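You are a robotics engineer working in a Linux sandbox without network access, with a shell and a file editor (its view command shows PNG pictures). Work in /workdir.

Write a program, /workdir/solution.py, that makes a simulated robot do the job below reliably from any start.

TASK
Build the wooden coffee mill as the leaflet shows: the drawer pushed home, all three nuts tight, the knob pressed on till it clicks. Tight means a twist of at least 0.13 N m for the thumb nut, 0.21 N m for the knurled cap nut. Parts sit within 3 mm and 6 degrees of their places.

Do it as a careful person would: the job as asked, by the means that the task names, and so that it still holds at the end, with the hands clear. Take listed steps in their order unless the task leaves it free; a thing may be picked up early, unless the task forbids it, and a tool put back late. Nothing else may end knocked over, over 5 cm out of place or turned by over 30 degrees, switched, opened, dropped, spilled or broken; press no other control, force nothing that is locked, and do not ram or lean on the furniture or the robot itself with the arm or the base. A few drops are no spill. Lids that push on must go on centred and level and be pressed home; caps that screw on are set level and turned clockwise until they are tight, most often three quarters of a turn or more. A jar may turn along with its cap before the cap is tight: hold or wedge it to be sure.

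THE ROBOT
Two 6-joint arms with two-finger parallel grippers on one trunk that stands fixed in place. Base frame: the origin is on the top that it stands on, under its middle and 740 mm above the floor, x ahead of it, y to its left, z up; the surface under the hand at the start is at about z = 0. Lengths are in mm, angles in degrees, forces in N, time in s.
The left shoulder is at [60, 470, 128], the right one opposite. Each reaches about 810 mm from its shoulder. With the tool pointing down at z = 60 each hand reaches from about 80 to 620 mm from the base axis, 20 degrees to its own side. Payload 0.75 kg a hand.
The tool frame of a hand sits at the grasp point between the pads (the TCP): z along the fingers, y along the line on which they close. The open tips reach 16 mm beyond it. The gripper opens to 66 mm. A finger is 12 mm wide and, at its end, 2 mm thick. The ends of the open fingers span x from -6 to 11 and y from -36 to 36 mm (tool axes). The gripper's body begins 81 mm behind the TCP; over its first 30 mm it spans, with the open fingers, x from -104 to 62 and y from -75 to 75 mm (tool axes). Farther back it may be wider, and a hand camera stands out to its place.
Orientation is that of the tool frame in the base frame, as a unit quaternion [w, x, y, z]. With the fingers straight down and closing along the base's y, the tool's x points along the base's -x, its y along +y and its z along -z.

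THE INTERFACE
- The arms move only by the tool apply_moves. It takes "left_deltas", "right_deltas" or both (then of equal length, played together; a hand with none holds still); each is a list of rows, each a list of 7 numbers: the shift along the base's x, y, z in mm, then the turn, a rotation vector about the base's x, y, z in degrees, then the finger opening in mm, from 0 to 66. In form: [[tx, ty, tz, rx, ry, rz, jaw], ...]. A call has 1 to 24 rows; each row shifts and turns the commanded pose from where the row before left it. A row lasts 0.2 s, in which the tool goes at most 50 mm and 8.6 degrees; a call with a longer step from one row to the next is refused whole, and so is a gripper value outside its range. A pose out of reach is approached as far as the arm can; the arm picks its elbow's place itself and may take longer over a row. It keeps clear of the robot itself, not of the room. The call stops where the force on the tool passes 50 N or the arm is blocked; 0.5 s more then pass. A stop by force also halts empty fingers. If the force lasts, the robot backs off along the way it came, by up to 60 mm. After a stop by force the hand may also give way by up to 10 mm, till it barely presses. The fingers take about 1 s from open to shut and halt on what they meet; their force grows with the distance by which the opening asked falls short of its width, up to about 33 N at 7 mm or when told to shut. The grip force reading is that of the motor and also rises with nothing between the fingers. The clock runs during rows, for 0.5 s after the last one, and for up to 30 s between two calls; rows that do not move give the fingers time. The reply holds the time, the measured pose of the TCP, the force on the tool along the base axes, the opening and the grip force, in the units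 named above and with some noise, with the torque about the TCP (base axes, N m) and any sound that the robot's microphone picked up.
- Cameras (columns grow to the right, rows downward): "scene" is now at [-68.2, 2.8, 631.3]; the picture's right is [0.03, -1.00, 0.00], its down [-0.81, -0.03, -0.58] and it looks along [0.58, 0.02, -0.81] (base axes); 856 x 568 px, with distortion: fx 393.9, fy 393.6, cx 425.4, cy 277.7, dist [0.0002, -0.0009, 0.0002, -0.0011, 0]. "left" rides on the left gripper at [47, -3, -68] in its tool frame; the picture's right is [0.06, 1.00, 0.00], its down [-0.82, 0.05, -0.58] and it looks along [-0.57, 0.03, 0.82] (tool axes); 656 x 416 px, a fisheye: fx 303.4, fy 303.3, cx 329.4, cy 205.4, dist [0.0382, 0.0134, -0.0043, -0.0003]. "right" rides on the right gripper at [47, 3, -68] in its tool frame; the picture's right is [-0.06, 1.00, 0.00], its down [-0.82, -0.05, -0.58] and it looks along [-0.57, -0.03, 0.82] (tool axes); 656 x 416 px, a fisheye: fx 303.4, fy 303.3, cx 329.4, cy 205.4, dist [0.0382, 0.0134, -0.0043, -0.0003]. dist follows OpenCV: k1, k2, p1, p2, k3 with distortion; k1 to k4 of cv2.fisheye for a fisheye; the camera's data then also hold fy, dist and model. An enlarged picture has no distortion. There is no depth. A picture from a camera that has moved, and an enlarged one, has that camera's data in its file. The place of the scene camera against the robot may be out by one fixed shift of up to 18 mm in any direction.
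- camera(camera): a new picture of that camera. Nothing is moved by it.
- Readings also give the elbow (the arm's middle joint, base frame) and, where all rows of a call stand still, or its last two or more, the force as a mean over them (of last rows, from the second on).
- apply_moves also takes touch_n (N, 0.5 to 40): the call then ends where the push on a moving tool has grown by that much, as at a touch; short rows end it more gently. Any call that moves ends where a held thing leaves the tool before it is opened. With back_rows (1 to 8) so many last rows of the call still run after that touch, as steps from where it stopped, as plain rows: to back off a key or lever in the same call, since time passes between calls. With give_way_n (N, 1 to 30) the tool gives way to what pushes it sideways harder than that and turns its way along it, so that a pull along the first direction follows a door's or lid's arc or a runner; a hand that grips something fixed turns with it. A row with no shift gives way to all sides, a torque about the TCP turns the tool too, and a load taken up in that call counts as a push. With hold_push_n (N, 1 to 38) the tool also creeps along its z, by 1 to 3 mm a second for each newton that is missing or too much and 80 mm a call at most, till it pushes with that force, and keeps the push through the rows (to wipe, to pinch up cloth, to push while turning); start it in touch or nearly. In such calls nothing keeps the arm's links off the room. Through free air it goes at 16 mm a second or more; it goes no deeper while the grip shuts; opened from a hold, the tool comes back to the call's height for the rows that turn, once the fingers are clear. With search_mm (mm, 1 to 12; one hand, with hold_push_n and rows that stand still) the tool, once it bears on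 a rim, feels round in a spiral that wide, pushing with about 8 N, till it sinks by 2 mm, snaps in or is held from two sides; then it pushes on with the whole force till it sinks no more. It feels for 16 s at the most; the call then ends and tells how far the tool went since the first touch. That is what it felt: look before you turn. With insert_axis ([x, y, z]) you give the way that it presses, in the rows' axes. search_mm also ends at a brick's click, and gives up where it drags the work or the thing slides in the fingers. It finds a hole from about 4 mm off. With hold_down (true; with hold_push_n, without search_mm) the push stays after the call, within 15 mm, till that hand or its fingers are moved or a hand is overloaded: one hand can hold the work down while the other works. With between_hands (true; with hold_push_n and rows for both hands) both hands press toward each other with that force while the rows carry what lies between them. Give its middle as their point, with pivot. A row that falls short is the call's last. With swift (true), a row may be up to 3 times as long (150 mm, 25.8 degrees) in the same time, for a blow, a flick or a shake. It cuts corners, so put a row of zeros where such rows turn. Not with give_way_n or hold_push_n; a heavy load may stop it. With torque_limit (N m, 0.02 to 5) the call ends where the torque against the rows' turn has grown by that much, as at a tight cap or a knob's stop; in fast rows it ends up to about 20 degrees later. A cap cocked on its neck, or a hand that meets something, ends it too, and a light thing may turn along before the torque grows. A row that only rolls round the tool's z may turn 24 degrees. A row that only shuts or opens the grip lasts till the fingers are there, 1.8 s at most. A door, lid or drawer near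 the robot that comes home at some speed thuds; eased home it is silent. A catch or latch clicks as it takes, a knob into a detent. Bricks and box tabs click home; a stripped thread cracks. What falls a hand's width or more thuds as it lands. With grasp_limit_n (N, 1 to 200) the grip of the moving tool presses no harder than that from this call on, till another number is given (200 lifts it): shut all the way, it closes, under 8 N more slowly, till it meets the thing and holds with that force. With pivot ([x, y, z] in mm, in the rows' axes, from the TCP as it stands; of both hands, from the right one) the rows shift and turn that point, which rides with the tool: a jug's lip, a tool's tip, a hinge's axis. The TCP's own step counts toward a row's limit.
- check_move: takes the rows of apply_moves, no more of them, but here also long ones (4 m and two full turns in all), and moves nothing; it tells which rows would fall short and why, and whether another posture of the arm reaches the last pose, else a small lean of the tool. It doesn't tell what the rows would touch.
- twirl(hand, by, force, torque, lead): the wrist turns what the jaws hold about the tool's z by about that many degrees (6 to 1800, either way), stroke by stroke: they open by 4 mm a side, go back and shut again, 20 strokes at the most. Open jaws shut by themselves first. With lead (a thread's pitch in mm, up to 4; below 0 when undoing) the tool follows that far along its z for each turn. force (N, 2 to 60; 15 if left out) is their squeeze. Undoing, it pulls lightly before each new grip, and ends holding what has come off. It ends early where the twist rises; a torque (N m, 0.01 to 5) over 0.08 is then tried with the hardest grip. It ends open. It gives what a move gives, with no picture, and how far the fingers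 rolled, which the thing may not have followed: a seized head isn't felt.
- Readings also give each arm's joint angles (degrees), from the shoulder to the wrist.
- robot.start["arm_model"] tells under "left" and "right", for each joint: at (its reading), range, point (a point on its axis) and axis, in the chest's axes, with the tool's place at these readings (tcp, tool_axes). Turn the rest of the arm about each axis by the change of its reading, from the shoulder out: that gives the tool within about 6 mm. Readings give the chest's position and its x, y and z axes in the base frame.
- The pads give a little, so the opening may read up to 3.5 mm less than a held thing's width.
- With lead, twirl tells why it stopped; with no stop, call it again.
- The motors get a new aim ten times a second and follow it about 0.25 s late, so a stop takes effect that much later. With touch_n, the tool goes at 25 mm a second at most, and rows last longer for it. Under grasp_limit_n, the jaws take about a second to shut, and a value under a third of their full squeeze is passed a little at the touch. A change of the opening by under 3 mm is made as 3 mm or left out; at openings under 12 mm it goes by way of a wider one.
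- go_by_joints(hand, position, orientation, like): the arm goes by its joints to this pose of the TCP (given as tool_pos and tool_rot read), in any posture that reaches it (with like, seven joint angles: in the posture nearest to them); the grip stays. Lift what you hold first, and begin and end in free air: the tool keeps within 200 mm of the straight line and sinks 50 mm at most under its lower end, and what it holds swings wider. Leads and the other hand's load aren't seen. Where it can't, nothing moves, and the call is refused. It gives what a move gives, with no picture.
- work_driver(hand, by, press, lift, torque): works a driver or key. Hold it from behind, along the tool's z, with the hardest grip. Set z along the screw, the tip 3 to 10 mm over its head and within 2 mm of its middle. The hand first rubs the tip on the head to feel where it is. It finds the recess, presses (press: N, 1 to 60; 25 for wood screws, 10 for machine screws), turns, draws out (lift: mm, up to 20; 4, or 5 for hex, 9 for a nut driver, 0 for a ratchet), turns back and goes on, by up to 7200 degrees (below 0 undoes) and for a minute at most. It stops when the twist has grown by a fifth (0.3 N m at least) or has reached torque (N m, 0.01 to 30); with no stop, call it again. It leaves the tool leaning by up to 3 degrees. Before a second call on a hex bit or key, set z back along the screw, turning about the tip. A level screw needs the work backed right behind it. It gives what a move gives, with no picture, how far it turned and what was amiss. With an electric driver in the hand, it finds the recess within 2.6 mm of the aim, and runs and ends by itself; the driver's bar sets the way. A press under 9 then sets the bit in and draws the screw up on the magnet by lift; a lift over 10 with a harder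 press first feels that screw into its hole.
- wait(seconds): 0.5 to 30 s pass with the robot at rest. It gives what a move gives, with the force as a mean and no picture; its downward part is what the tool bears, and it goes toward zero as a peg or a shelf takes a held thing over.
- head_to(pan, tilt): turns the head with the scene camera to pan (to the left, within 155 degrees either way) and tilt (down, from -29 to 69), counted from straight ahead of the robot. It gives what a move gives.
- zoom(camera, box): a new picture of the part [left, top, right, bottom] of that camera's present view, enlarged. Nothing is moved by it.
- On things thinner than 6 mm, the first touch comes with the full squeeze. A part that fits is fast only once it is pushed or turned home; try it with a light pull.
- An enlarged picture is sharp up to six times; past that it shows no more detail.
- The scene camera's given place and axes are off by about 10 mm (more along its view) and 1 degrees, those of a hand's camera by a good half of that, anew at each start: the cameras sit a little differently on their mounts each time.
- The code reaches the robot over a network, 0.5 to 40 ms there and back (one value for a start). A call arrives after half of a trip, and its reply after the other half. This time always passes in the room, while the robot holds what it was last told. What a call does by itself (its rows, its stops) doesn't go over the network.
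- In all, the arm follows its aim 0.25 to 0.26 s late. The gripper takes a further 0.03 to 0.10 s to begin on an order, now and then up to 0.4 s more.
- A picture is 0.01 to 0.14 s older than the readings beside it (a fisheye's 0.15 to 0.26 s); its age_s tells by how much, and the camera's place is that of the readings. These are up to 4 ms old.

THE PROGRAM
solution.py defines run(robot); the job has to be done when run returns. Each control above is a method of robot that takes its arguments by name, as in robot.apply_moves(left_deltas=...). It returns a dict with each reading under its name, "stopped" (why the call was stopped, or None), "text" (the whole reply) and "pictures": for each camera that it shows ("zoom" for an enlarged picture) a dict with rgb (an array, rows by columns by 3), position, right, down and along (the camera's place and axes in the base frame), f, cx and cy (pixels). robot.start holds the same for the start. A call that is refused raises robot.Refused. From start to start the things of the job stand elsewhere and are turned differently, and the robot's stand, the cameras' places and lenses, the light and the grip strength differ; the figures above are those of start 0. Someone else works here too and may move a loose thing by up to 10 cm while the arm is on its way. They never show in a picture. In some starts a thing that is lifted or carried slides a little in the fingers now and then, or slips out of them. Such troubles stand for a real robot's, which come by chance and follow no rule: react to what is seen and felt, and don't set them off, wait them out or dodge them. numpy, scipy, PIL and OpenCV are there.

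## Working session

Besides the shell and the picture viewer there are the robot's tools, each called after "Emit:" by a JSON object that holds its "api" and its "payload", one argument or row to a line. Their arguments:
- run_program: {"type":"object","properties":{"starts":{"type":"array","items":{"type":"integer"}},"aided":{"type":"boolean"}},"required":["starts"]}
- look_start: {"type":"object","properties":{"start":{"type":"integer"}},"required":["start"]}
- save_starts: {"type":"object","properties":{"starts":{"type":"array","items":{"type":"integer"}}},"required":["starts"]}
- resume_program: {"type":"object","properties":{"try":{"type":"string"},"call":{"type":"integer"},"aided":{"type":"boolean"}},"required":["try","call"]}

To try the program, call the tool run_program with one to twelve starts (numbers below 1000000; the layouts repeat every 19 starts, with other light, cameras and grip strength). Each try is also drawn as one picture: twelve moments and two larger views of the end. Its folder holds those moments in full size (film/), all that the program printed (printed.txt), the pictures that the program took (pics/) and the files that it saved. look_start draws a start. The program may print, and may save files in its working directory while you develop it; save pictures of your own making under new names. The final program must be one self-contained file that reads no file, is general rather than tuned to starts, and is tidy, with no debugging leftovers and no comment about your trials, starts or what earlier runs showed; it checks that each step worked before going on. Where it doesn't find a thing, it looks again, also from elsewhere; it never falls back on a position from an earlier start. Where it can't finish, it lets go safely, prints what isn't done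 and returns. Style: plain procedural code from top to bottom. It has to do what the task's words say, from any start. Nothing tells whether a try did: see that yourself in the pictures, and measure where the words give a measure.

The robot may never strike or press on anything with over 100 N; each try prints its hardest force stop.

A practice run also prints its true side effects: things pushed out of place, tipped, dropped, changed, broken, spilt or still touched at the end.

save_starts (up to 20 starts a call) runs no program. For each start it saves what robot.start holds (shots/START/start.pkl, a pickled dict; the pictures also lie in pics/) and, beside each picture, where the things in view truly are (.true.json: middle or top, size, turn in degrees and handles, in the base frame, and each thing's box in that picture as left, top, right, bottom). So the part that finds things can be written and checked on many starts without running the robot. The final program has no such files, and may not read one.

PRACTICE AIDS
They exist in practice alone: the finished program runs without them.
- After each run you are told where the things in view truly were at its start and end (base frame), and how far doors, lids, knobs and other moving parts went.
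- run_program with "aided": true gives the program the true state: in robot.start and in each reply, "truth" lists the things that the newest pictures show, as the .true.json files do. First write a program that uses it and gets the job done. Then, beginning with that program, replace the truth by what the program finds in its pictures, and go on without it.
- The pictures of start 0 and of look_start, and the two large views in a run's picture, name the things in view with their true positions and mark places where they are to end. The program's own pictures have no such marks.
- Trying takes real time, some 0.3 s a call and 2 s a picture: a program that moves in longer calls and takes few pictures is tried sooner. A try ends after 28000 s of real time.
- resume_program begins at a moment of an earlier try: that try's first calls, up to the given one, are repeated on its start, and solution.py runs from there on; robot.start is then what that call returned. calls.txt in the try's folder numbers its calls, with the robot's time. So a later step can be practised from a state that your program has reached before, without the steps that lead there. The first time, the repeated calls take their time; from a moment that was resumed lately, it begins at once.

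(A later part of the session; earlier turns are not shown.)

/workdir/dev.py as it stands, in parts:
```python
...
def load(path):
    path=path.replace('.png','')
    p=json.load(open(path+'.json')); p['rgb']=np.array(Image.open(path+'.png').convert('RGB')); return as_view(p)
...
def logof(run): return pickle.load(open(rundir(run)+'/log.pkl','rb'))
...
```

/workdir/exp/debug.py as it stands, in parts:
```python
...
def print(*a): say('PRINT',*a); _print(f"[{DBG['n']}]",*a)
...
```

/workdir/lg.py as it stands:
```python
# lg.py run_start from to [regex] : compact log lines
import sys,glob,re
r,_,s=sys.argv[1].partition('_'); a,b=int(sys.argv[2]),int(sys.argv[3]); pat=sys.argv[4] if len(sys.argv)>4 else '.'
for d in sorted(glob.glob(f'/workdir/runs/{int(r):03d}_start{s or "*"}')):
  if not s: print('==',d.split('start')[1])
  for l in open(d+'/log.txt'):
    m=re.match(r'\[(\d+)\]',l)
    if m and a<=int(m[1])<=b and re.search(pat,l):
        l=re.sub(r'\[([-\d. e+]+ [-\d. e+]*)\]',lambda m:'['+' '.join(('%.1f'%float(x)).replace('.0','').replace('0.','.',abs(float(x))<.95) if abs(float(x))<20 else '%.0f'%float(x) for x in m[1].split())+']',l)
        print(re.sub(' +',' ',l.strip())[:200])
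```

```bash
cd /workdir && cat lv.py rel.py dev.py | head -120
```

```text
# lv.py run n1 n2 ... : draws logged views with their fits
exec(open('dev.py').read())
run=sys.argv[1]; ns=[int(a) for a in sys.argv[2:] if a.isdigit()]; raw='raw' in sys.argv
L=logof(run); ims=[]
for v in L['views']:
    if v['n'] in ns:
        V=logview(v); items=[] if raw else [(SHAPES.get(k,SHAPES['case']),T) for k,T,s,T0 in v['fits']]
        im=draw(V,items,k=max(1,900/V['rgb'].shape[1])); cv2.putText(im,str(v['n']),(5,25),0,.8,(255,255,0),2); ims.append(im)
c=1 if len(ims)==1 else 2 if len(ims)<=6 else 3
tile(ims,cols=c,w=1000 if c==1 else 800 if c==2 else 600)
# rel.py run a b part : the part's fitted pose in the case frame at logged views
exec(open('dev.py').read())
L=logof(sys.argv[1]); a,b=int(sys.argv[2]),int(sys.argv[3]); name=sys.argv[4]; V=L['views']
for i,v in enumerate(V):
    if a<=v['n']<=b:
        for k,T,s,T0 in v['fits']:
            if k==name.rstrip(' 12'):
                C=V[min(i+2,len(V)-1)]['things']['case']['at']; things.update(v['things']); note_place('case',at=C)
                print(v['n'],round(s,2),gap(np.eye(4),inv(seat_of(name))@T).round(1),'q',v['q'].round())
import json,pickle,glob,sys,time
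from PIL import Image
for f in sorted(glob.glob('/workdir/src/*.py')): exec(compile(open(f).read(),f,'exec'))
np.set_printoptions(precision=2,suppress=True,linewidth=200)
def load(path):
    path=path.replace('.png','')
    p=json.load(open(path+'.json')); p['rgb']=np.array(Image.open(path+'.png').convert('RGB')); return as_view(p)
def rp(run,n):
    return load(glob.glob(f'/workdir/runs/{run:03d}_*/pics/{n:03d}_*.png')[0])
def draw(view,items,others=(),gamma=0.6,k=1,crop=False):
    im=(255*(view['rgb']/255.)**gamma).astype(np.uint8)
    im=cv2.resize(im,None,fx=k,fy=k,interpolation=cv2.INTER_CUBIC); allp=[]
    for j,(solids,T) in enumerate(items):
        oth=list(others)+[s for i,(ss,TT) in enumerate(items) if i!=j for s in placed(ss,TT)]
        P,Tn=visible_edges(solids,T,view,oth)
        for u in (project(view,carry(T,P))+.5)*k-.5:
            cv2.circle(im,(int(u[0]*16),int(u[1]*16)),14,[(255,0,255),(0,255,255),(255,0,0),(0,255,0)][j%4],-1,cv2.LINE_AA,4); allp.append(u)
    if crop and allp:
        a=np.maximum(np.min(allp,0)-25,0).astype(int);b=(np.max(allp,0)+25).astype(int); im=im[a[1]:b[1],a[0]:b[0]]
    return im
def tile(ims,out='m.png',cols=3,w=640):
    ims=[cv2.resize(i,None,fx=w/max(i.shape[:2]),fy=w/max(i.shape[:2]),interpolation=cv2.INTER_AREA if max(i.shape[:2])>w else cv2.INTER_CUBIC) for i in ims]
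    H=max(i.shape[0] for i in ims); rows=(len(ims)+cols-1)//cols
    M=np.zeros((H*rows,w*cols,3),np.uint8)
    for n,i in enumerate(ims): M[(n//cols)*H:(n//cols)*H+i.shape[0],(n%cols)*w:(n%cols)*w+i.shape[1]]=i[:,:w]
    Image.fromarray(M).save(out)
def shift_search(solids,T,view,mm,blur_mm=0.6,others=(),top=4):
    P,Tn=visible_edges(solids,T,view,others)
    sc=pixels_per_mm(view,carry(T,P.mean(0))); st=max(1,len(P)//250); px,nm=edge_pixels(view,T,P[::st],Tn[::st])
    g=np.arange(-mm,mm+.01,blur_mm*1.5)*sc
    G=np.stack(np.meshgrid(g,g),-1)
    s=agreement(view,px[None,None]+G[:,:,None],nm,blur_mm*sc).mean(-1)
    pk=np.argwhere(s==ndimage.maximum_filter(s,5)); pk=pk[np.argsort(-s[tuple(pk.T)])][:top]
    c=carry(T,P.mean(0)); out=[]
    for i,j in pk:
        a=view['at']; d=carry(inv(a),c); d2=d+np.r_[G[i,j]/view['f']*d[2],0]
        w=np.cross(unit(d),unit(d2)); out.append(a@pose(turn=np.degrees(w))@inv(a)@T)
    return out
def locate(solids,T,view,mm=25,blur=0.8,spread=(20,20,20,4,4,4)):
    r=[(*refine(solids,c,[view],spread,reaches=(5,3,2,1.2,.7,.4)),0) for c in shift_search(solids,T,view,mm,blur)]
    return max(r,key=lambda x:x[1])
def fitshape(make,par,free,obs,reaches=(2,1.2,.8,.5,.4,.3),sig=3.):
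    """obs: list of [views,T]; joint fit of shape and poses"""
    par=dict(par); p0=dict(par); n=len(free)
    for reach in reaches:
      for it in range(2):
        base=make(par); pert=[make(dict(par,**{k:par[k]+1e-3})) for k in free]
        H=np.zeros((n+6*len(obs),)*2); g=np.zeros(len(H)); data=[]
        for o,(views,T) in enumerate(obs):
          for v in views:
            eye=carry(inv(T),v['at'][:3,3]); Cn,P,Tn,sh=edge_points(base,eye)
            k=sh&in_frame(v,project(v,carry(T,P)))&~hidden(base,Cn,eye)
            px,nm=edge_pixels(v,T,P[k],Tn[k]); sc=pixels_per_mm(v,carry(T,P[k].mean(0)))
            m,w=nearest_edges(v,px,nm,reach*sc); J=np.zeros((k.sum(),len(H)))
            for i,s in enumerate(pert):
                Q=edge_points(s,eye)[1]
                if len(Q)==len(P): J[:,i]=np.clip(((project(v,carry(T,Q[k]))-px)*nm).sum(1)/1e-3,-2*sc,2*sc)
            for i,s in enumerate(np.eye(6)): J[:,n+6*o+i]=((project(v,carry(nudge(T,.01*s),P[k]))-px)*nm).sum(1)/.01
            data.append((J,m,w,np.full(len(m),max(reach*sc,3)/3)))
        J,m,w,wd=[np.concatenate(x) for x in zip(*data)]
        pr=np.r_[np.full(n,1/sig**2),np.tile([.01,.01,.01,.05,.05,.05],len(obs))]; x=np.zeros(len(H))
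        for _ in range(4):
            t=w/(1+((m-J@x)/wd)**2)**2/(2*wd)**2; H=(J.T*t)@J+np.diag(pr)
            x=np.linalg.solve(H,(J.T*t)@m+pr*np.r_[[p0[k]-par[k] for k in free],np.zeros(6*len(obs))])
        for i,k in enumerate(free): par[k]+=x[i]
        for o in range(len(obs)): obs[o][1]=nudge(obs[o][1],x[n+6*o:n+6*o+6])
    sd=np.sqrt(np.diag(np.linalg.inv(H)))
    print(' '.join(f'{k}={par[k]:.2f}({sd[i]:.2f})' for i,k in enumerate(free)))
    return par
def rundir(run):
    r,_,s=str(run).partition('_'); return glob.glob(f'/workdir/runs/{int(r):03d}_start{s or "*"}')[0]
def logof(run): return pickle.load(open(rundir(run)+'/log.pkl','rb'))
def zooms(run): return sorted(glob.glob(f'/workdir/runs/{run:03d}_*/pics/*_zoom.png'),key=lambda s:int(s.split('/')[-1].split('_')[0]))
def logview(v):
    rgb=cv2.imdecode(v['jpg'],cv2.IMREAD_UNCHANGED)
    return dict(v,rgb=rgb,tone=np.sqrt(rgb.astype(np.float32)+4),layers={},screens=placed(pair(SCREENS,v['gap']),v['tool']))
```

```bash
cd /workdir && python3 lg.py 32_3 425 446 | cut -c1-200; echo ...; python3 lg.py 32_3 483 496 | cut -c1-200; echo ...;  python3 lg.py 32_3 570 582 | cut -c1-200; echo ...; python3 lg.py 32_3 625 649 | cut -c1-200
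```

```text
[425] fit thumb nut share 0.37 moved [0 -0 0 -0 -0 -0] 0.8s
[425] fit mix share 0.40 moved [.1 -.2 .1 -0 .1 .3] 1.4s
[426] move left 4 cmd [1.7 -.6 -11.2] got [1.2 .7 -5.3] at [174 65 179] F [.5 -3.4 4.1] gap 21.8
[427] move left 5 cmd [-1.1 -1 -7.7] got [.1 -1 -5.7] at [174 64 173] F [.6 -1.7 6.9] gap 21.8
[428] move left 5 cmd [-.1 .9 -1] got [-.4 .4 -3.1] at [174 64 170] F [3.4 -7.1 10.7] gap 21.8
[429] move left 4 cmd [-.2 -0 -3.7] got [-0 0 -0] at [174 64 170] F [2 -4.9 13.5] gap 21.8
[430] move left 4 cmd [-.6 .7 -6.3] got [-0 -0 -.1] at [174 64 170] F [.4 1.6 14.6] gap 21.8
[433] fit thumb nut share 0.39 moved [-0 .1 -0 .3 .2 -.2] 0.2s
[433] fit mix share 0.39 moved [-.2 -.8 -.2 -0 .1 .5] 0.7s
[433] rel [.2 .7 6 -.2 .2 -0] held [-.7 .1 17.3] 179.4211387321773
[433] bar 2.828743432084407 [53 42 70 48 66 51] 41.818075039765944 [20 -57 96]
[434] move right 17 cmd [-41 468 -86] got [-46 466 -95] at [273 -3.2 135] F [-5.5 -7.3 .1] gap 0.0
[435] fit mix share 0.32 moved [-.4 -.8 -.4 .1 .5 -.5] 0.7s
[436] move right 3 cmd [0 0 0] got [.1 .2 .1] at [273 -3 135] F [-5.2 -5.6 .9] gap 0.0
[437] move right 5 cmd [-12.8 6.3 -26] got [-9.5 5.9 -22] at [264 3 113] F [2.6 1.6 4] gap 0.0
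[438] move right 5 cmd [-8.5 11.1 -10.3] got [-9.9 10.3 -12.1] at [254 13.3 101] F [-2.7 -4 2.6] gap 0.0
[439] move right 4 cmd [-.4 4.6 -.4] got [-1.5 3 -2] at [253 16.3 99] F [-7 -9.6 .9] gap 0.0
[440] move right 3 cmd [-.3 1.1 -1.9] got [-.3 1 -2] at [252 17.2 97] F [-6.5 -10.2 -.4] gap 0.0
[441] move right 4 cmd [-1.8 -1.7 -13] got [-0 1.6 -2.4] at [252 18.8 94] F [3.7 -.1 12.4] gap 0.0
[443] move right 4 cmd [13.2 -29 -46] got [-1.2 -2.5 .3] at [251 16.2 95] F [-3.8 10 24] gap 0.0
[444] roll 318 q [-73 24 75 -1.6 80 162] at [175 63 170] F [-0.4, -0.2, -8.4] T [0.03, 0.27, 0.07] 21.8 33.1
[445] move left 3 cmd [0 0 0] got [.3 -.1 0] at [175 63 170] F [1 -4.1 1.7] gap 34.9
[446] roll -325 q [-74 24 75 -1.5 81 -162] at [174 64 170] F [1.3, -4.2, 0.3] T [0.04, 0.1, -0.05] 34.9 0.2
...
[483] fit mix share 0.37 moved [.6 -0 -.2 0 0 .2] 0.6s
[483] fit thumb nut share 0.42 moved [.1 .4 .2 .1 .2 24] 0.3s
[483] nut [.1 .4 .9 .1 .2 24]
[483] off [-1.1 .6 -2.8 .2 .2 0]
[484] move left 2 cmd [2.8 -1.8 4.4] got [1.4 -1.2 2.7] at [175 60 166] F [-.2 3.4 -7] gap 34.9
[485] off [.2 -.6 -.1 -.1 -.2 -.1]
[486] move left 3 cmd [0 0 0] got [-.2 -.1 -0] at [175 60 166] F [.3 -2 .5] gap 20.9 {'grasp_limit_n': 15}
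[487] STOPPED apply_moves stopped in row 13 (left hand): the torque grew by the amount asked; the commanded pose is now the measured one
[487] TEXT stopped in row 13 (left hand): the torque grew by the amount asked; the commanded pose is now the measured one
[488] roll 326 q [-73 25 73 -1.2 81 92] at [180 62 166] F [0.4, -1.5, -0.2] T [0.15, 0.11, -0.04] 20.2 12.5
[489] move left 3 cmd [0 0 0] got [0 0 0] at [180 62 166] F [1.2 -1.2 -.7] gap 34.3
[490] roll -255 q [-74 25 74 -1.4 81 -162] at [173 60 166] F [-2.4, -0.2, -1.8] T [0.01, 0.02, -0.08] 34.2 0.0
[492] fit mix share 0.07 moved [12.5 7.8 -0.9 .1 .1 1.9] 0.7s
[492] fit mix share 0.31 moved [31 11.8 -.1 -.1 -.1 1.7] 2.4s
[492] fit thumb nut share 0.00 moved [0 0 0 0 0 0] 0.0s
[493] move right 4 cmd [-16.5 23 46] got [-15.8 23 31] at [235 35 127] F [.1 .4 -6.5] gap 0.0
[495] move right 9 cmd [25 -33 57] got [26 -31 49] at [261 4.3 175] F [1 2.3 -5.9] gap 0.0
[495] PRINT Trying again, as the thumb nut 1 is not on its thread.
[495] CHECKPOINT failed resume at 495 826.0
[496] move left 8 cmd [-1.2 1.2 60] got [5.3 1.8 54] at [179 61 219] F [.4 -.7 -6.8] gap 34.3
...
[570] fit thumb nut share 0.39 moved [0 0 0 -0 -.1 -.1] 0.2s
[570] fit mix share 0.36 moved [.6 -.1 -0 0 -0 -.1] 0.6s
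[570] rel [-.3 .4 7 -.4 -.4 -0] held [-1.4 .1 15.7] 179.37258637610927
[570] bar 3.024538531504453 [82 36 80 -46 50 -78] 42.069921066173805 [-24 -50 96]
[572] move right 31 cmd [-113 480 -103] got [-112 485 -96] at [208 14.9 132] F [-.7 1.9 4.7] gap 0.0
[573] fit mix share 0.28 moved [-1 .8 -.2 .3 .1 .1] 0.7s
[574] move right 3 cmd [0 0 0] got [.1 .1 0] at [208 15.1 132] F [-.8 1.5 3.9] gap 0.0
[575] move right 5 cmd [17.3 4.9 -18.9] got [15.1 2.2 -19] at [223 17.2 113] F [-.9 -1.1 3.2] gap 0.0
[576] move right 5 cmd [11 11.9 -6.9] got [9.6 9.2 -11.6] at [232 26 102] F [-1.7 -10.7 1] gap 0.0
[577] move right 5 cmd [3.5 -2.6 -7.6] got [3.1 2.2 -2.7] at [235 29 99] F [-.8 1.4 4.5] gap 0.0
[578] move right 4 cmd [.9 -3.9 -6.1] got [.6 -2.5 -4.5] at [236 26 95] F [-1 3.1 5.4] gap 0.0
[579] move right 4 cmd [.7 .1 -9.3] got [.2 .4 -.2] at [236 26 94] F [-4.5 -2.4 13.1] gap 0.0
[581] move right 4 cmd [-21 -14.2 -40] got [-2.1 -2.4 .1] at [234 24 95] F [5.9 8.5 21] gap 0.0
[582] roll 317 q [-57 31 65 -2 84 162] at [303 82 169] F [-3.4, 3.9, -7.4] T [-0.38, 0.09, 0.07] 21.8 33.0
...
[625] fit mix share 0.36 moved [.3 .2 -.1 .1 -0 -.1] 0.6s
[625] fit thumb nut share 0.41 moved [.1 -.7 .3 .4 -.6 16.6] 0.3s
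[625] nut [.1 -.7 .3 .4 -.6 16.6]
[625] off [2.9 .9 -1.8 .2 0 -0]
[626] move left 2 cmd [-5 -.1 3.9] got [-2.5 -.7 1] at [301 84 166] F [7.9 -11.8 1.4] gap 34.9
[627] off [.6 -.1 -.8 -.2 -.1 .1]
[628] move left 3 cmd [0 0 0] got [-1 -.2 -.2] at [301 84 166] F [-1.3 .9 -1.1] gap 20.7 {'grasp_limit_n': 200}
[629] roll 8 q [-57 31 65 -1.6 84 -157] at [301 84 166] F [0.9, -1.4, -0.6] T [0.21, -0.04, 0.24] 20.6 32.7
[630] roll 8 q [-57 31 65 -1.7 84 -149] at [301 84 166] F [-0.6, 0.3, 0.0] T [0.16, -0.01, 0.24] 20.6 33.0
[631] roll 8 q [-57 31 65 -1.7 84 -141] at [301 84 166] F [1.1, -1.5, 0.7] T [0.0, -0.14, 0.25] 20.4 33.2
[632] roll 8 q [-57 31 65 -1.7 84 -133] at [301 84 166] F [-0.7, -1.7, 0.0] T [0.16, -0.07, 0.27] 20.4 33.1
[633] roll 8 q [-57 31 65 -1.8 84 -125] at [301 84 166] F [-0.5, -1.3, 0.0] T [0.11, -0.08, 0.24] 20.4 32.9
[634] roll 8 q [-57 31 65 -1.9 84 -117] at [300 84 166] F [-3.0, 4.6, 0.1] T [-0.36, -0.06, 0.24] 20.4 33.0
[635] roll 8 q [-57 31 65 -1.9 84 -109] at [300 84 166] F [-0.2, -1.1, 0.4] T [0.18, -0.06, 0.23] 20.4 33.8
[636] roll 8 q [-57 31 65 -2 84 -101] at [300 84 166] F [-1.3, 0.4, 0.1] T [0.11, -0.1, 0.32] 20.4 32.8
[637] roll 8 q [-57 31 65 -2 84 -94] at [300 83 166] F [-3.6, 4.6, 0.3] T [-0.41, -0.24, 0.47] 20.4 33.1
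[637] twists [0 .2 .2 .2 .3 .2 .2 .2 .3 .5]
[638] roll -3 q [-57 31 65 -2 84 -94] at [300 83 166] F [-2.4, 2.8, 0.4] T [-0.26, 0.04, -0.01] 20.4 33.0
[639] move left 3 cmd [0 0 0] got [.8 .5 0] at [300 84 166] F [-2 1.6 -3.8] gap 34.3
[640] move right 4 cmd [17 10.9 41] got [13.1 11.2 27] at [246 34 123] F [-.2 1 -5.6] gap 0.0
[642] move right 9 cmd [-40 -23 48] got [-36 -19.5 45] at [209 14.1 168] F [2.2 13.8 -.9] gap 0.0
[643] move left 8 cmd [-.4 .7 57] got [.3 .2 53] at [301 84 219] F [-2.7 4 -6.7] gap 34.3
[645] move right 32 cmd [113 -478 55] got [111 -484 62] at [321 -470 230] F [8.2 -.8 3.5] gap 0.0
[646] move left 17 cmd [-39 70 4.9] got [-38 68 11.3] at [263 152 230] F [4.5 -7.5 4.4] gap 34.3
[647] move left 3 cmd [0 0 0] got [-.6 -.4 -0] at [262 151 230] F [.8 -1 -.2] gap 66.0
[649] fit mix share 0.07 moved [-8.3 7.4 -0 0 -.2 -3.8] 0.8s
[649] fit mix share 0.10 moved [17.9 44 -.3 -.1 0 3.5] 1.6s
[649] PRINT Trying again, as the case is not where it was.
[649] CHECKPOINT failed resume at 647 1080.7
```

```bash
cd /workdir && cat > t.py <<'E'
exec(open('dev.py').read())
L=logof('32_3')
for n,c,k,r in L['calls']:
    if (441<=n<=493 or 579<=n<=640) and 'left_tool_pos' in r and c not in('camera','zoom'):
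        print(n,c,[a for a in k if a!='position' and a!='like' and a!='orientation'],k.get('hand',''),np.array(r['right_tool_pos']),np.array(r['right_ft_force']),(r['stopped'] or '')[:20])
E
python3 t.py
```

```text
441 apply_moves ['right_deltas']  [258.1  23.3  97.8] [ 3.7 -0.1 12.4] 
442 go_by_joints ['hand'] right [258.1  23.2  97.9] [-3.7 -5.  -2.3] 
443 apply_moves ['right_deltas']  [255.8  20.7  97.6] [-3.8 10.  24. ] 
444 apply_moves ['left_deltas', 'torque_limit']  [255.7  20.6  97.6] [-3.8  7.8 25.5] 
445 apply_moves ['left_deltas']  [255.7  20.4  97.6] [-3.2  8.1 25.5] 
446 apply_moves ['left_deltas']  [255.7  20.2  97.6] [-3.6  8.2 25.8] 
449 apply_moves ['left_deltas', 'grasp_limit_n']  [255.8  20.2  97.6] [-3.5  8.7 25.1] 
450 apply_moves ['left_deltas', 'torque_limit']  [255.8  20.1  97.6] [-3.7  7.4 25.5] 
451 apply_moves ['left_deltas']  [255.8  20.   97.6] [-3.3  7.8 26.2] 
452 apply_moves ['left_deltas']  [255.8  19.8  97.6] [-3.7  7.4 26.4] 
455 apply_moves ['left_deltas', 'grasp_limit_n']  [255.8  19.7  97.6] [-2.9  6.8 25.5] 
456 apply_moves ['left_deltas', 'torque_limit']  [254.4  19.   97.5] [-3.5  5.3 27.6] 
457 apply_moves ['left_deltas']  [254.4  19.   97.5] [-2.7  5.7 27.8] 
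458 apply_moves ['left_deltas']  [254.4  18.9  97.5] [-2.8  6.4 26.9] 
461 apply_moves ['left_deltas']  [254.5  18.9  97.5] [-2.5  6.1 27.4] 
462 apply_moves ['left_deltas']  [254.5  18.9  97.5] [-3.7  5.  26.2] 
463 apply_moves ['left_deltas']  [254.5  18.8  97.5] [-3.4  5.3 26.8] 
464 apply_moves ['left_deltas']  [254.5  18.8  97.5] [-3.2  6.7 27.6] 
465 go_by_joints ['hand'] left [254.5  18.8  97.5] [-2.7  4.6 28.1] 
466 apply_moves ['left_deltas', 'grasp_limit_n']  [254.5  18.8  97.5] [-2.2  6.4 28.1] 
467 apply_moves ['left_deltas', 'torque_limit']  [254.6  18.7  97.5] [-3.6  5.7 27.3] 
468 apply_moves ['left_deltas']  [254.6  18.7  97.5] [-2.5  5.  27.1] 
469 apply_moves ['left_deltas']  [254.6  18.6  97.5] [-2.6  4.6 28.5] 
472 apply_moves ['left_deltas', 'grasp_limit_n']  [254.7  18.6  97.5] [-2.4  4.9 28.5] 
473 apply_moves ['left_deltas', 'torque_limit']  [254.7  18.6  97.5] [-3.4  5.6 28. ] 
474 apply_moves ['left_deltas']  [254.7  18.5  97.5] [-2.4  5.5 27.6] 
475 apply_moves ['left_deltas']  [254.8  18.5  97.5] [-3.4  5.5 26.3] 
478 apply_moves ['left_deltas', 'grasp_limit_n']  [254.7  18.3  97.4] [-2.4  5.5 27.9] 
479 apply_moves ['left_deltas', 'torque_limit']  [254.7  18.3  97.4] [-2.   5.  27.7] 
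480 apply_moves ['left_deltas']  [254.7  18.3  97.4] [-3.1  6.2 26.9] 
481 apply_moves ['left_deltas']  [254.8  18.2  97.4] [-3.1  5.2 27.9] 
484 apply_moves ['left_deltas']  [254.8  18.2  97.4] [-1.8  5.5 27.9] 
485 go_by_joints ['hand'] left [254.9  18.2  97.4] [-3.3  5.3 27.1] 
486 apply_moves ['left_deltas', 'grasp_limit_n']  [254.9  18.2  97.4] [-2.3  4.6 27.2] 
487 apply_moves ['left_deltas', 'torque_limit']  [254.8  18.   98.3] [-1.3 -2.   0.5] stopped in row 13 (l
488 go_by_joints ['hand'] left [254.8  18.   98.3] [-2.  -2.9  0.3] 
489 apply_moves ['left_deltas']  [254.8  18.   98.3] [-1.1 -1.9  0.2] 
490 apply_moves ['left_deltas']  [254.9  17.1  98.1] [-2.6 -4.1  0. ] 
493 apply_moves ['right_deltas']  [239.   39.5 130.2] [ 0.1  0.4 -6.5] 
579 apply_moves ['right_deltas']  [239.1  25.4  88.5] [-4.5 -2.4 13.1] 
580 go_by_joints ['hand'] right [239.3  25.4  88.7] [-0.5  0.8  1.4] 
581 apply_moves ['right_deltas']  [236.8  23.6  89.3] [ 5.9  8.5 21.3] 
582 apply_moves ['left_deltas', 'torque_limit']  [236.2  23.6  89.4] [ 5.   7.9 22.7] 
583 apply_moves ['left_deltas']  [236.2  23.6  89.4] [ 5.2  8.3 22.5] 
584 apply_moves ['left_deltas']  [236.1  23.5  89.4] [ 4.6  7.8 23.5] 
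587 apply_moves ['left_deltas']  [236.   23.5  89.4] [ 4.9  7.5 23. ] 
588 go_by_joints ['hand'] left [236.   23.5  89.4] [ 5.5  8.4 23.3] 
589 apply_moves ['left_deltas', 'grasp_limit_n']  [236.   23.5  89.4] [ 5.1  7.1 23.3] 
590 apply_moves ['left_deltas', 'torque_limit']  [235.8  23.3  89.4] [ 4.5  4.5 23.1] 
591 apply_moves ['left_deltas']  [235.8  23.3  89.4] [ 3.9  5.7 23.5] 
592 apply_moves ['left_deltas']  [235.7  23.2  89.4] [ 5.   5.5 23.7] 
595 apply_moves ['left_deltas', 'grasp_limit_n']  [235.5  23.   89.3] [ 3.8  5.  24.7] 
596 apply_moves ['left_deltas', 'torque_limit']  [235.3  23.   89.3] [ 4.7  5.5 23.5] 
597 apply_moves ['left_deltas']  [235.3  23.   89.3] [ 4.3  5.1 23.7] 
598 apply_moves ['left_deltas']  [235.2  22.9  89.3] [ 5.   4.5 24.8] 
601 apply_moves ['left_deltas', 'grasp_limit_n']  [235.2  22.9  89.3] [ 3.   4.9 24.5] 
602 apply_moves ['left_deltas', 'torque_limit']  [235.1  22.9  89.3] [ 3.8  4.4 23.8] 
603 apply_moves ['left_deltas']  [235.1  22.9  89.3] [ 3.4  5.4 23.9] 
604 apply_moves ['left_deltas']  [235.   22.8  89.3] [ 3.4  5.1 24.4] 
607 apply_moves ['left_deltas', 'grasp_limit_n']  [235.   22.8  89.3] [ 2.9  5.  24.8] 
608 apply_moves ['left_deltas', 'torque_limit']  [234.9  22.8  89.5] [ 3.5  5.  25. ] 
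609 apply_moves ['left_deltas']  [234.9  22.8  89.5] [ 3.7  6.  24.8] 
610 apply_moves ['left_deltas']  [234.9  22.8  89.5] [ 3.3  3.3 25.1] 
613 apply_moves ['left_deltas', 'grasp_limit_n']  [234.8  22.8  89.5] [ 2.1  4.3 25.3] 
614 apply_moves ['left_deltas', 'torque_limit']  [234.8  22.8  89.5] [ 3.4  4.8 23.8] 
615 apply_moves ['left_deltas']  [234.7  22.8  89.5] [ 4.3  5.3 23.8] 
616 apply_moves ['left_deltas']  [234.7  22.8  89.5] [ 2.9  4.1 25.2] 
619 apply_moves ['left_deltas', 'grasp_limit_n']  [234.7  22.7  89.5] [ 3.3  4.6 24.8] 
620 apply_moves ['left_deltas', 'torque_limit']  [234.9  22.3  89.8] [-0.1 -5.1  0.1] stopped in row 12 (l
621 go_by_joints ['hand'] left [234.8  22.1  89.7] [-0.1 -6.1 -0.9] 
622 apply_moves ['left_deltas']  [234.8  22.1  89.7] [-0.7 -5.8 -0.2] 
623 apply_moves ['left_deltas']  [234.8  22.1  89.7] [-0.7 -5.3 -0.9] 
626 apply_moves ['left_deltas']  [234.8  22.1  89.7] [-0.3 -5.8 -0.3] 
627 go_by_joints ['hand'] left [234.8  22.1  89.7] [-1.1 -6.  -0.4] 
628 apply_moves ['left_deltas', 'grasp_limit_n']  [234.8  22.1  89.8] [-0.3 -5.3  0. ] 
629 apply_moves ['left_deltas']  [234.8  22.1  89.8] [-0.3 -5.4 -0.3] 
630 apply_moves ['left_deltas']  [234.8  22.1  89.8] [-0.7 -5.8 -0.6] 
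631 apply_moves ['left_deltas']  [234.8  22.1  89.8] [-1.1 -5.8 -0.7] 
632 apply_moves ['left_deltas']  [234.8  22.1  89.8] [ 0.3 -5.  -0.7] 
633 apply_moves ['left_deltas']  [234.8  22.1  89.8] [-0.2 -5.6 -0.9] 
634 apply_moves ['left_deltas']  [234.8  22.1  89.8] [-0.7 -5.4 -0.1] 
635 apply_moves ['left_deltas']  [234.8  22.1  89.8] [ 0.3 -5.8  0.3] 
636 apply_moves ['left_deltas']  [234.8  22.1  89.8] [-0.7 -5.6 -0.9] 
637 apply_moves ['left_deltas']  [234.8  22.1  89.8] [ 0.1 -6.1 -0.1] 
638 apply_moves ['left_deltas']  [234.8  22.1  89.8] [-0.6 -6.1 -0.5] 
639 apply_moves ['left_deltas']  [234.8  22.1  89.8] [ 0.1 -5.8 -0.3] 
640 apply_moves ['right_deltas']  [248.3  33.1 117.2] [-0.2  1.  -5.6] 
```

```bash
cd /workdir && cat > t.py <<'E'
exec(open('dev.py').read())
import glob
for d in sorted(glob.glob('runs/032_*')):
  L=pickle.load(open(d+'/log.pkl','rb')); C=[c for c in L['calls'] if 'left_tool_pos' in c[3] and c[1] not in ('camera','zoom')]
  print(d)
  for i,(n,c,k,r) in enumerate(C):
    if r['stopped'] and 'torque' in r['stopped']:
        h='left' if 'left_deltas' in k else 'right'
        p0=np.array(C[i-1][3][h+'_tool_pos']); q0=np.array(C[i-1][3][h+'_joint angles'])
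        print(' ',n,h,[ (np.array(C[j][3][h+'_tool_pos'])-p0).round(1).tolist() for j in range(i,i+4)],(np.array(C[i+2][3][h+'_joint angles'])-q0)[[0,1,3,4,5]],(np.array(C[i+3][3][h+'_joint angles'])-q0)[[0,1,3,4,5]])
E
python3 t.py; python3 lg.py 32_ 0 2000 'twists'
```

```text
runs/032_start1
runs/032_start11
runs/032_start12
runs/032_start13
runs/032_start14
runs/032_start3
  487 left [[5.7, 1.4, -0.6], [5.7, 1.4, -0.6], [5.7, 1.4, -0.6], [-1.2, -0.6, -0.6]] [-0.7  0.1  0.  -0.4  0. ] [ 0.2  0.1  0.  -0.1  0. ]
  520 left [[0.9, 1.1, 0.1], [0.9, 1.1, 0.1], [1.2, 1.2, 0.1], [1.4, 1.6, 0.1]] [-0.1  0.   0.  -0.2  0.3] [-0.1  0.   0.  -0.4  0.4]
  620 left [[2.2, 2.7, -0.2], [2.2, 2.7, -0.2], [2.2, 2.7, -0.2], [2.5, 2.7, -0.2]] [-0.3  0.1  0.  -0.1  0.2] [-0.4  0.1  0.   0.   0.1]
  675 left [[-0.4, -1.1, 0.2], [-0.3, -1.0, 0.2], [-0.2, -1.3, 0.2], [-0.4, -1.3, 0.2]] [ 0.1  0.   0.   0.  -0.3] [ 0.1  0.   0.   0.  -0.2]
  726 left [[-0.1, -0.3, 0.1], [-0.1, -0.3, 0.0], [-0.3, -0.5, 0.1], [-0.1, -0.4, 0.1]] [0.  0.  0.  0.1 0. ] [0.  0.  0.  0.1 0. ]
  970 left [[-1.1, -0.3, 0.0], [-1.2, -0.3, 0.0], [-1.1, -0.6, 0.0], [-0.9, -0.4, 0.0]] [0.1 0.  0.  0.1 0. ] [0.1 0.  0.  0.  0.1]
runs/032_start4
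runs/032_start5
runs/032_start6
runs/032_start7
  496 left [[4.6, -2.0, -0.2], [5.0, -2.3, -0.1], [5.0, -2.2, -0.1], [5.0, -2.6, 0.3]] [-0.2  0.2 -0.2 -0.3 -0.8] [-0.2  0.2 -0.2 -0.3 -1. ]
  627 right [[-0.1, 1.5, -0.5], [-0.1, 1.5, -0.5], [0.2, 2.0, -0.5], [0.6, 1.4, -0.3]] [ 0.1  0.   0.1  0.  -0.7] [ 0.1  0.   0.1 -0.2 -0.5]
  837 right [[1.5, -3.4, 0.1], [3.1, -5.2, -0.1], [2.3, -4.4, -0.2], [2.4, -3.1, 0.1]] [-0.4  0.   0.  -0.1  0.9] [-0.3  0.   0.  -0.3  0.5]
runs/032_start8
runs/032_start9
== 1
== 11
== 12
== 13
== 14
== 3
[529] twists [0 .4]
[637] twists [0 .2 .2 .2 .3 .2 .2 .2 .3 .5]
[691] twists [0 .2 .2 .2 .3 .2 .2 .3 .3]
[738] twists [0 .3 .3 .3]
[985] twists [0 .2 .3 .3 .3 .3 .3 .4]
== 4
== 5
== 6
== 7
[513] twists [0 .3 .1 -0 .1 .3]
[636] twists [0 .4]
[868] twists [0 .1 .1 -0 .1 .4 .4 .1 .2 .2 .3 .3 .3 .3 .2 .1 .1 .3 .4 .4 .4]
== 8
== 9
```

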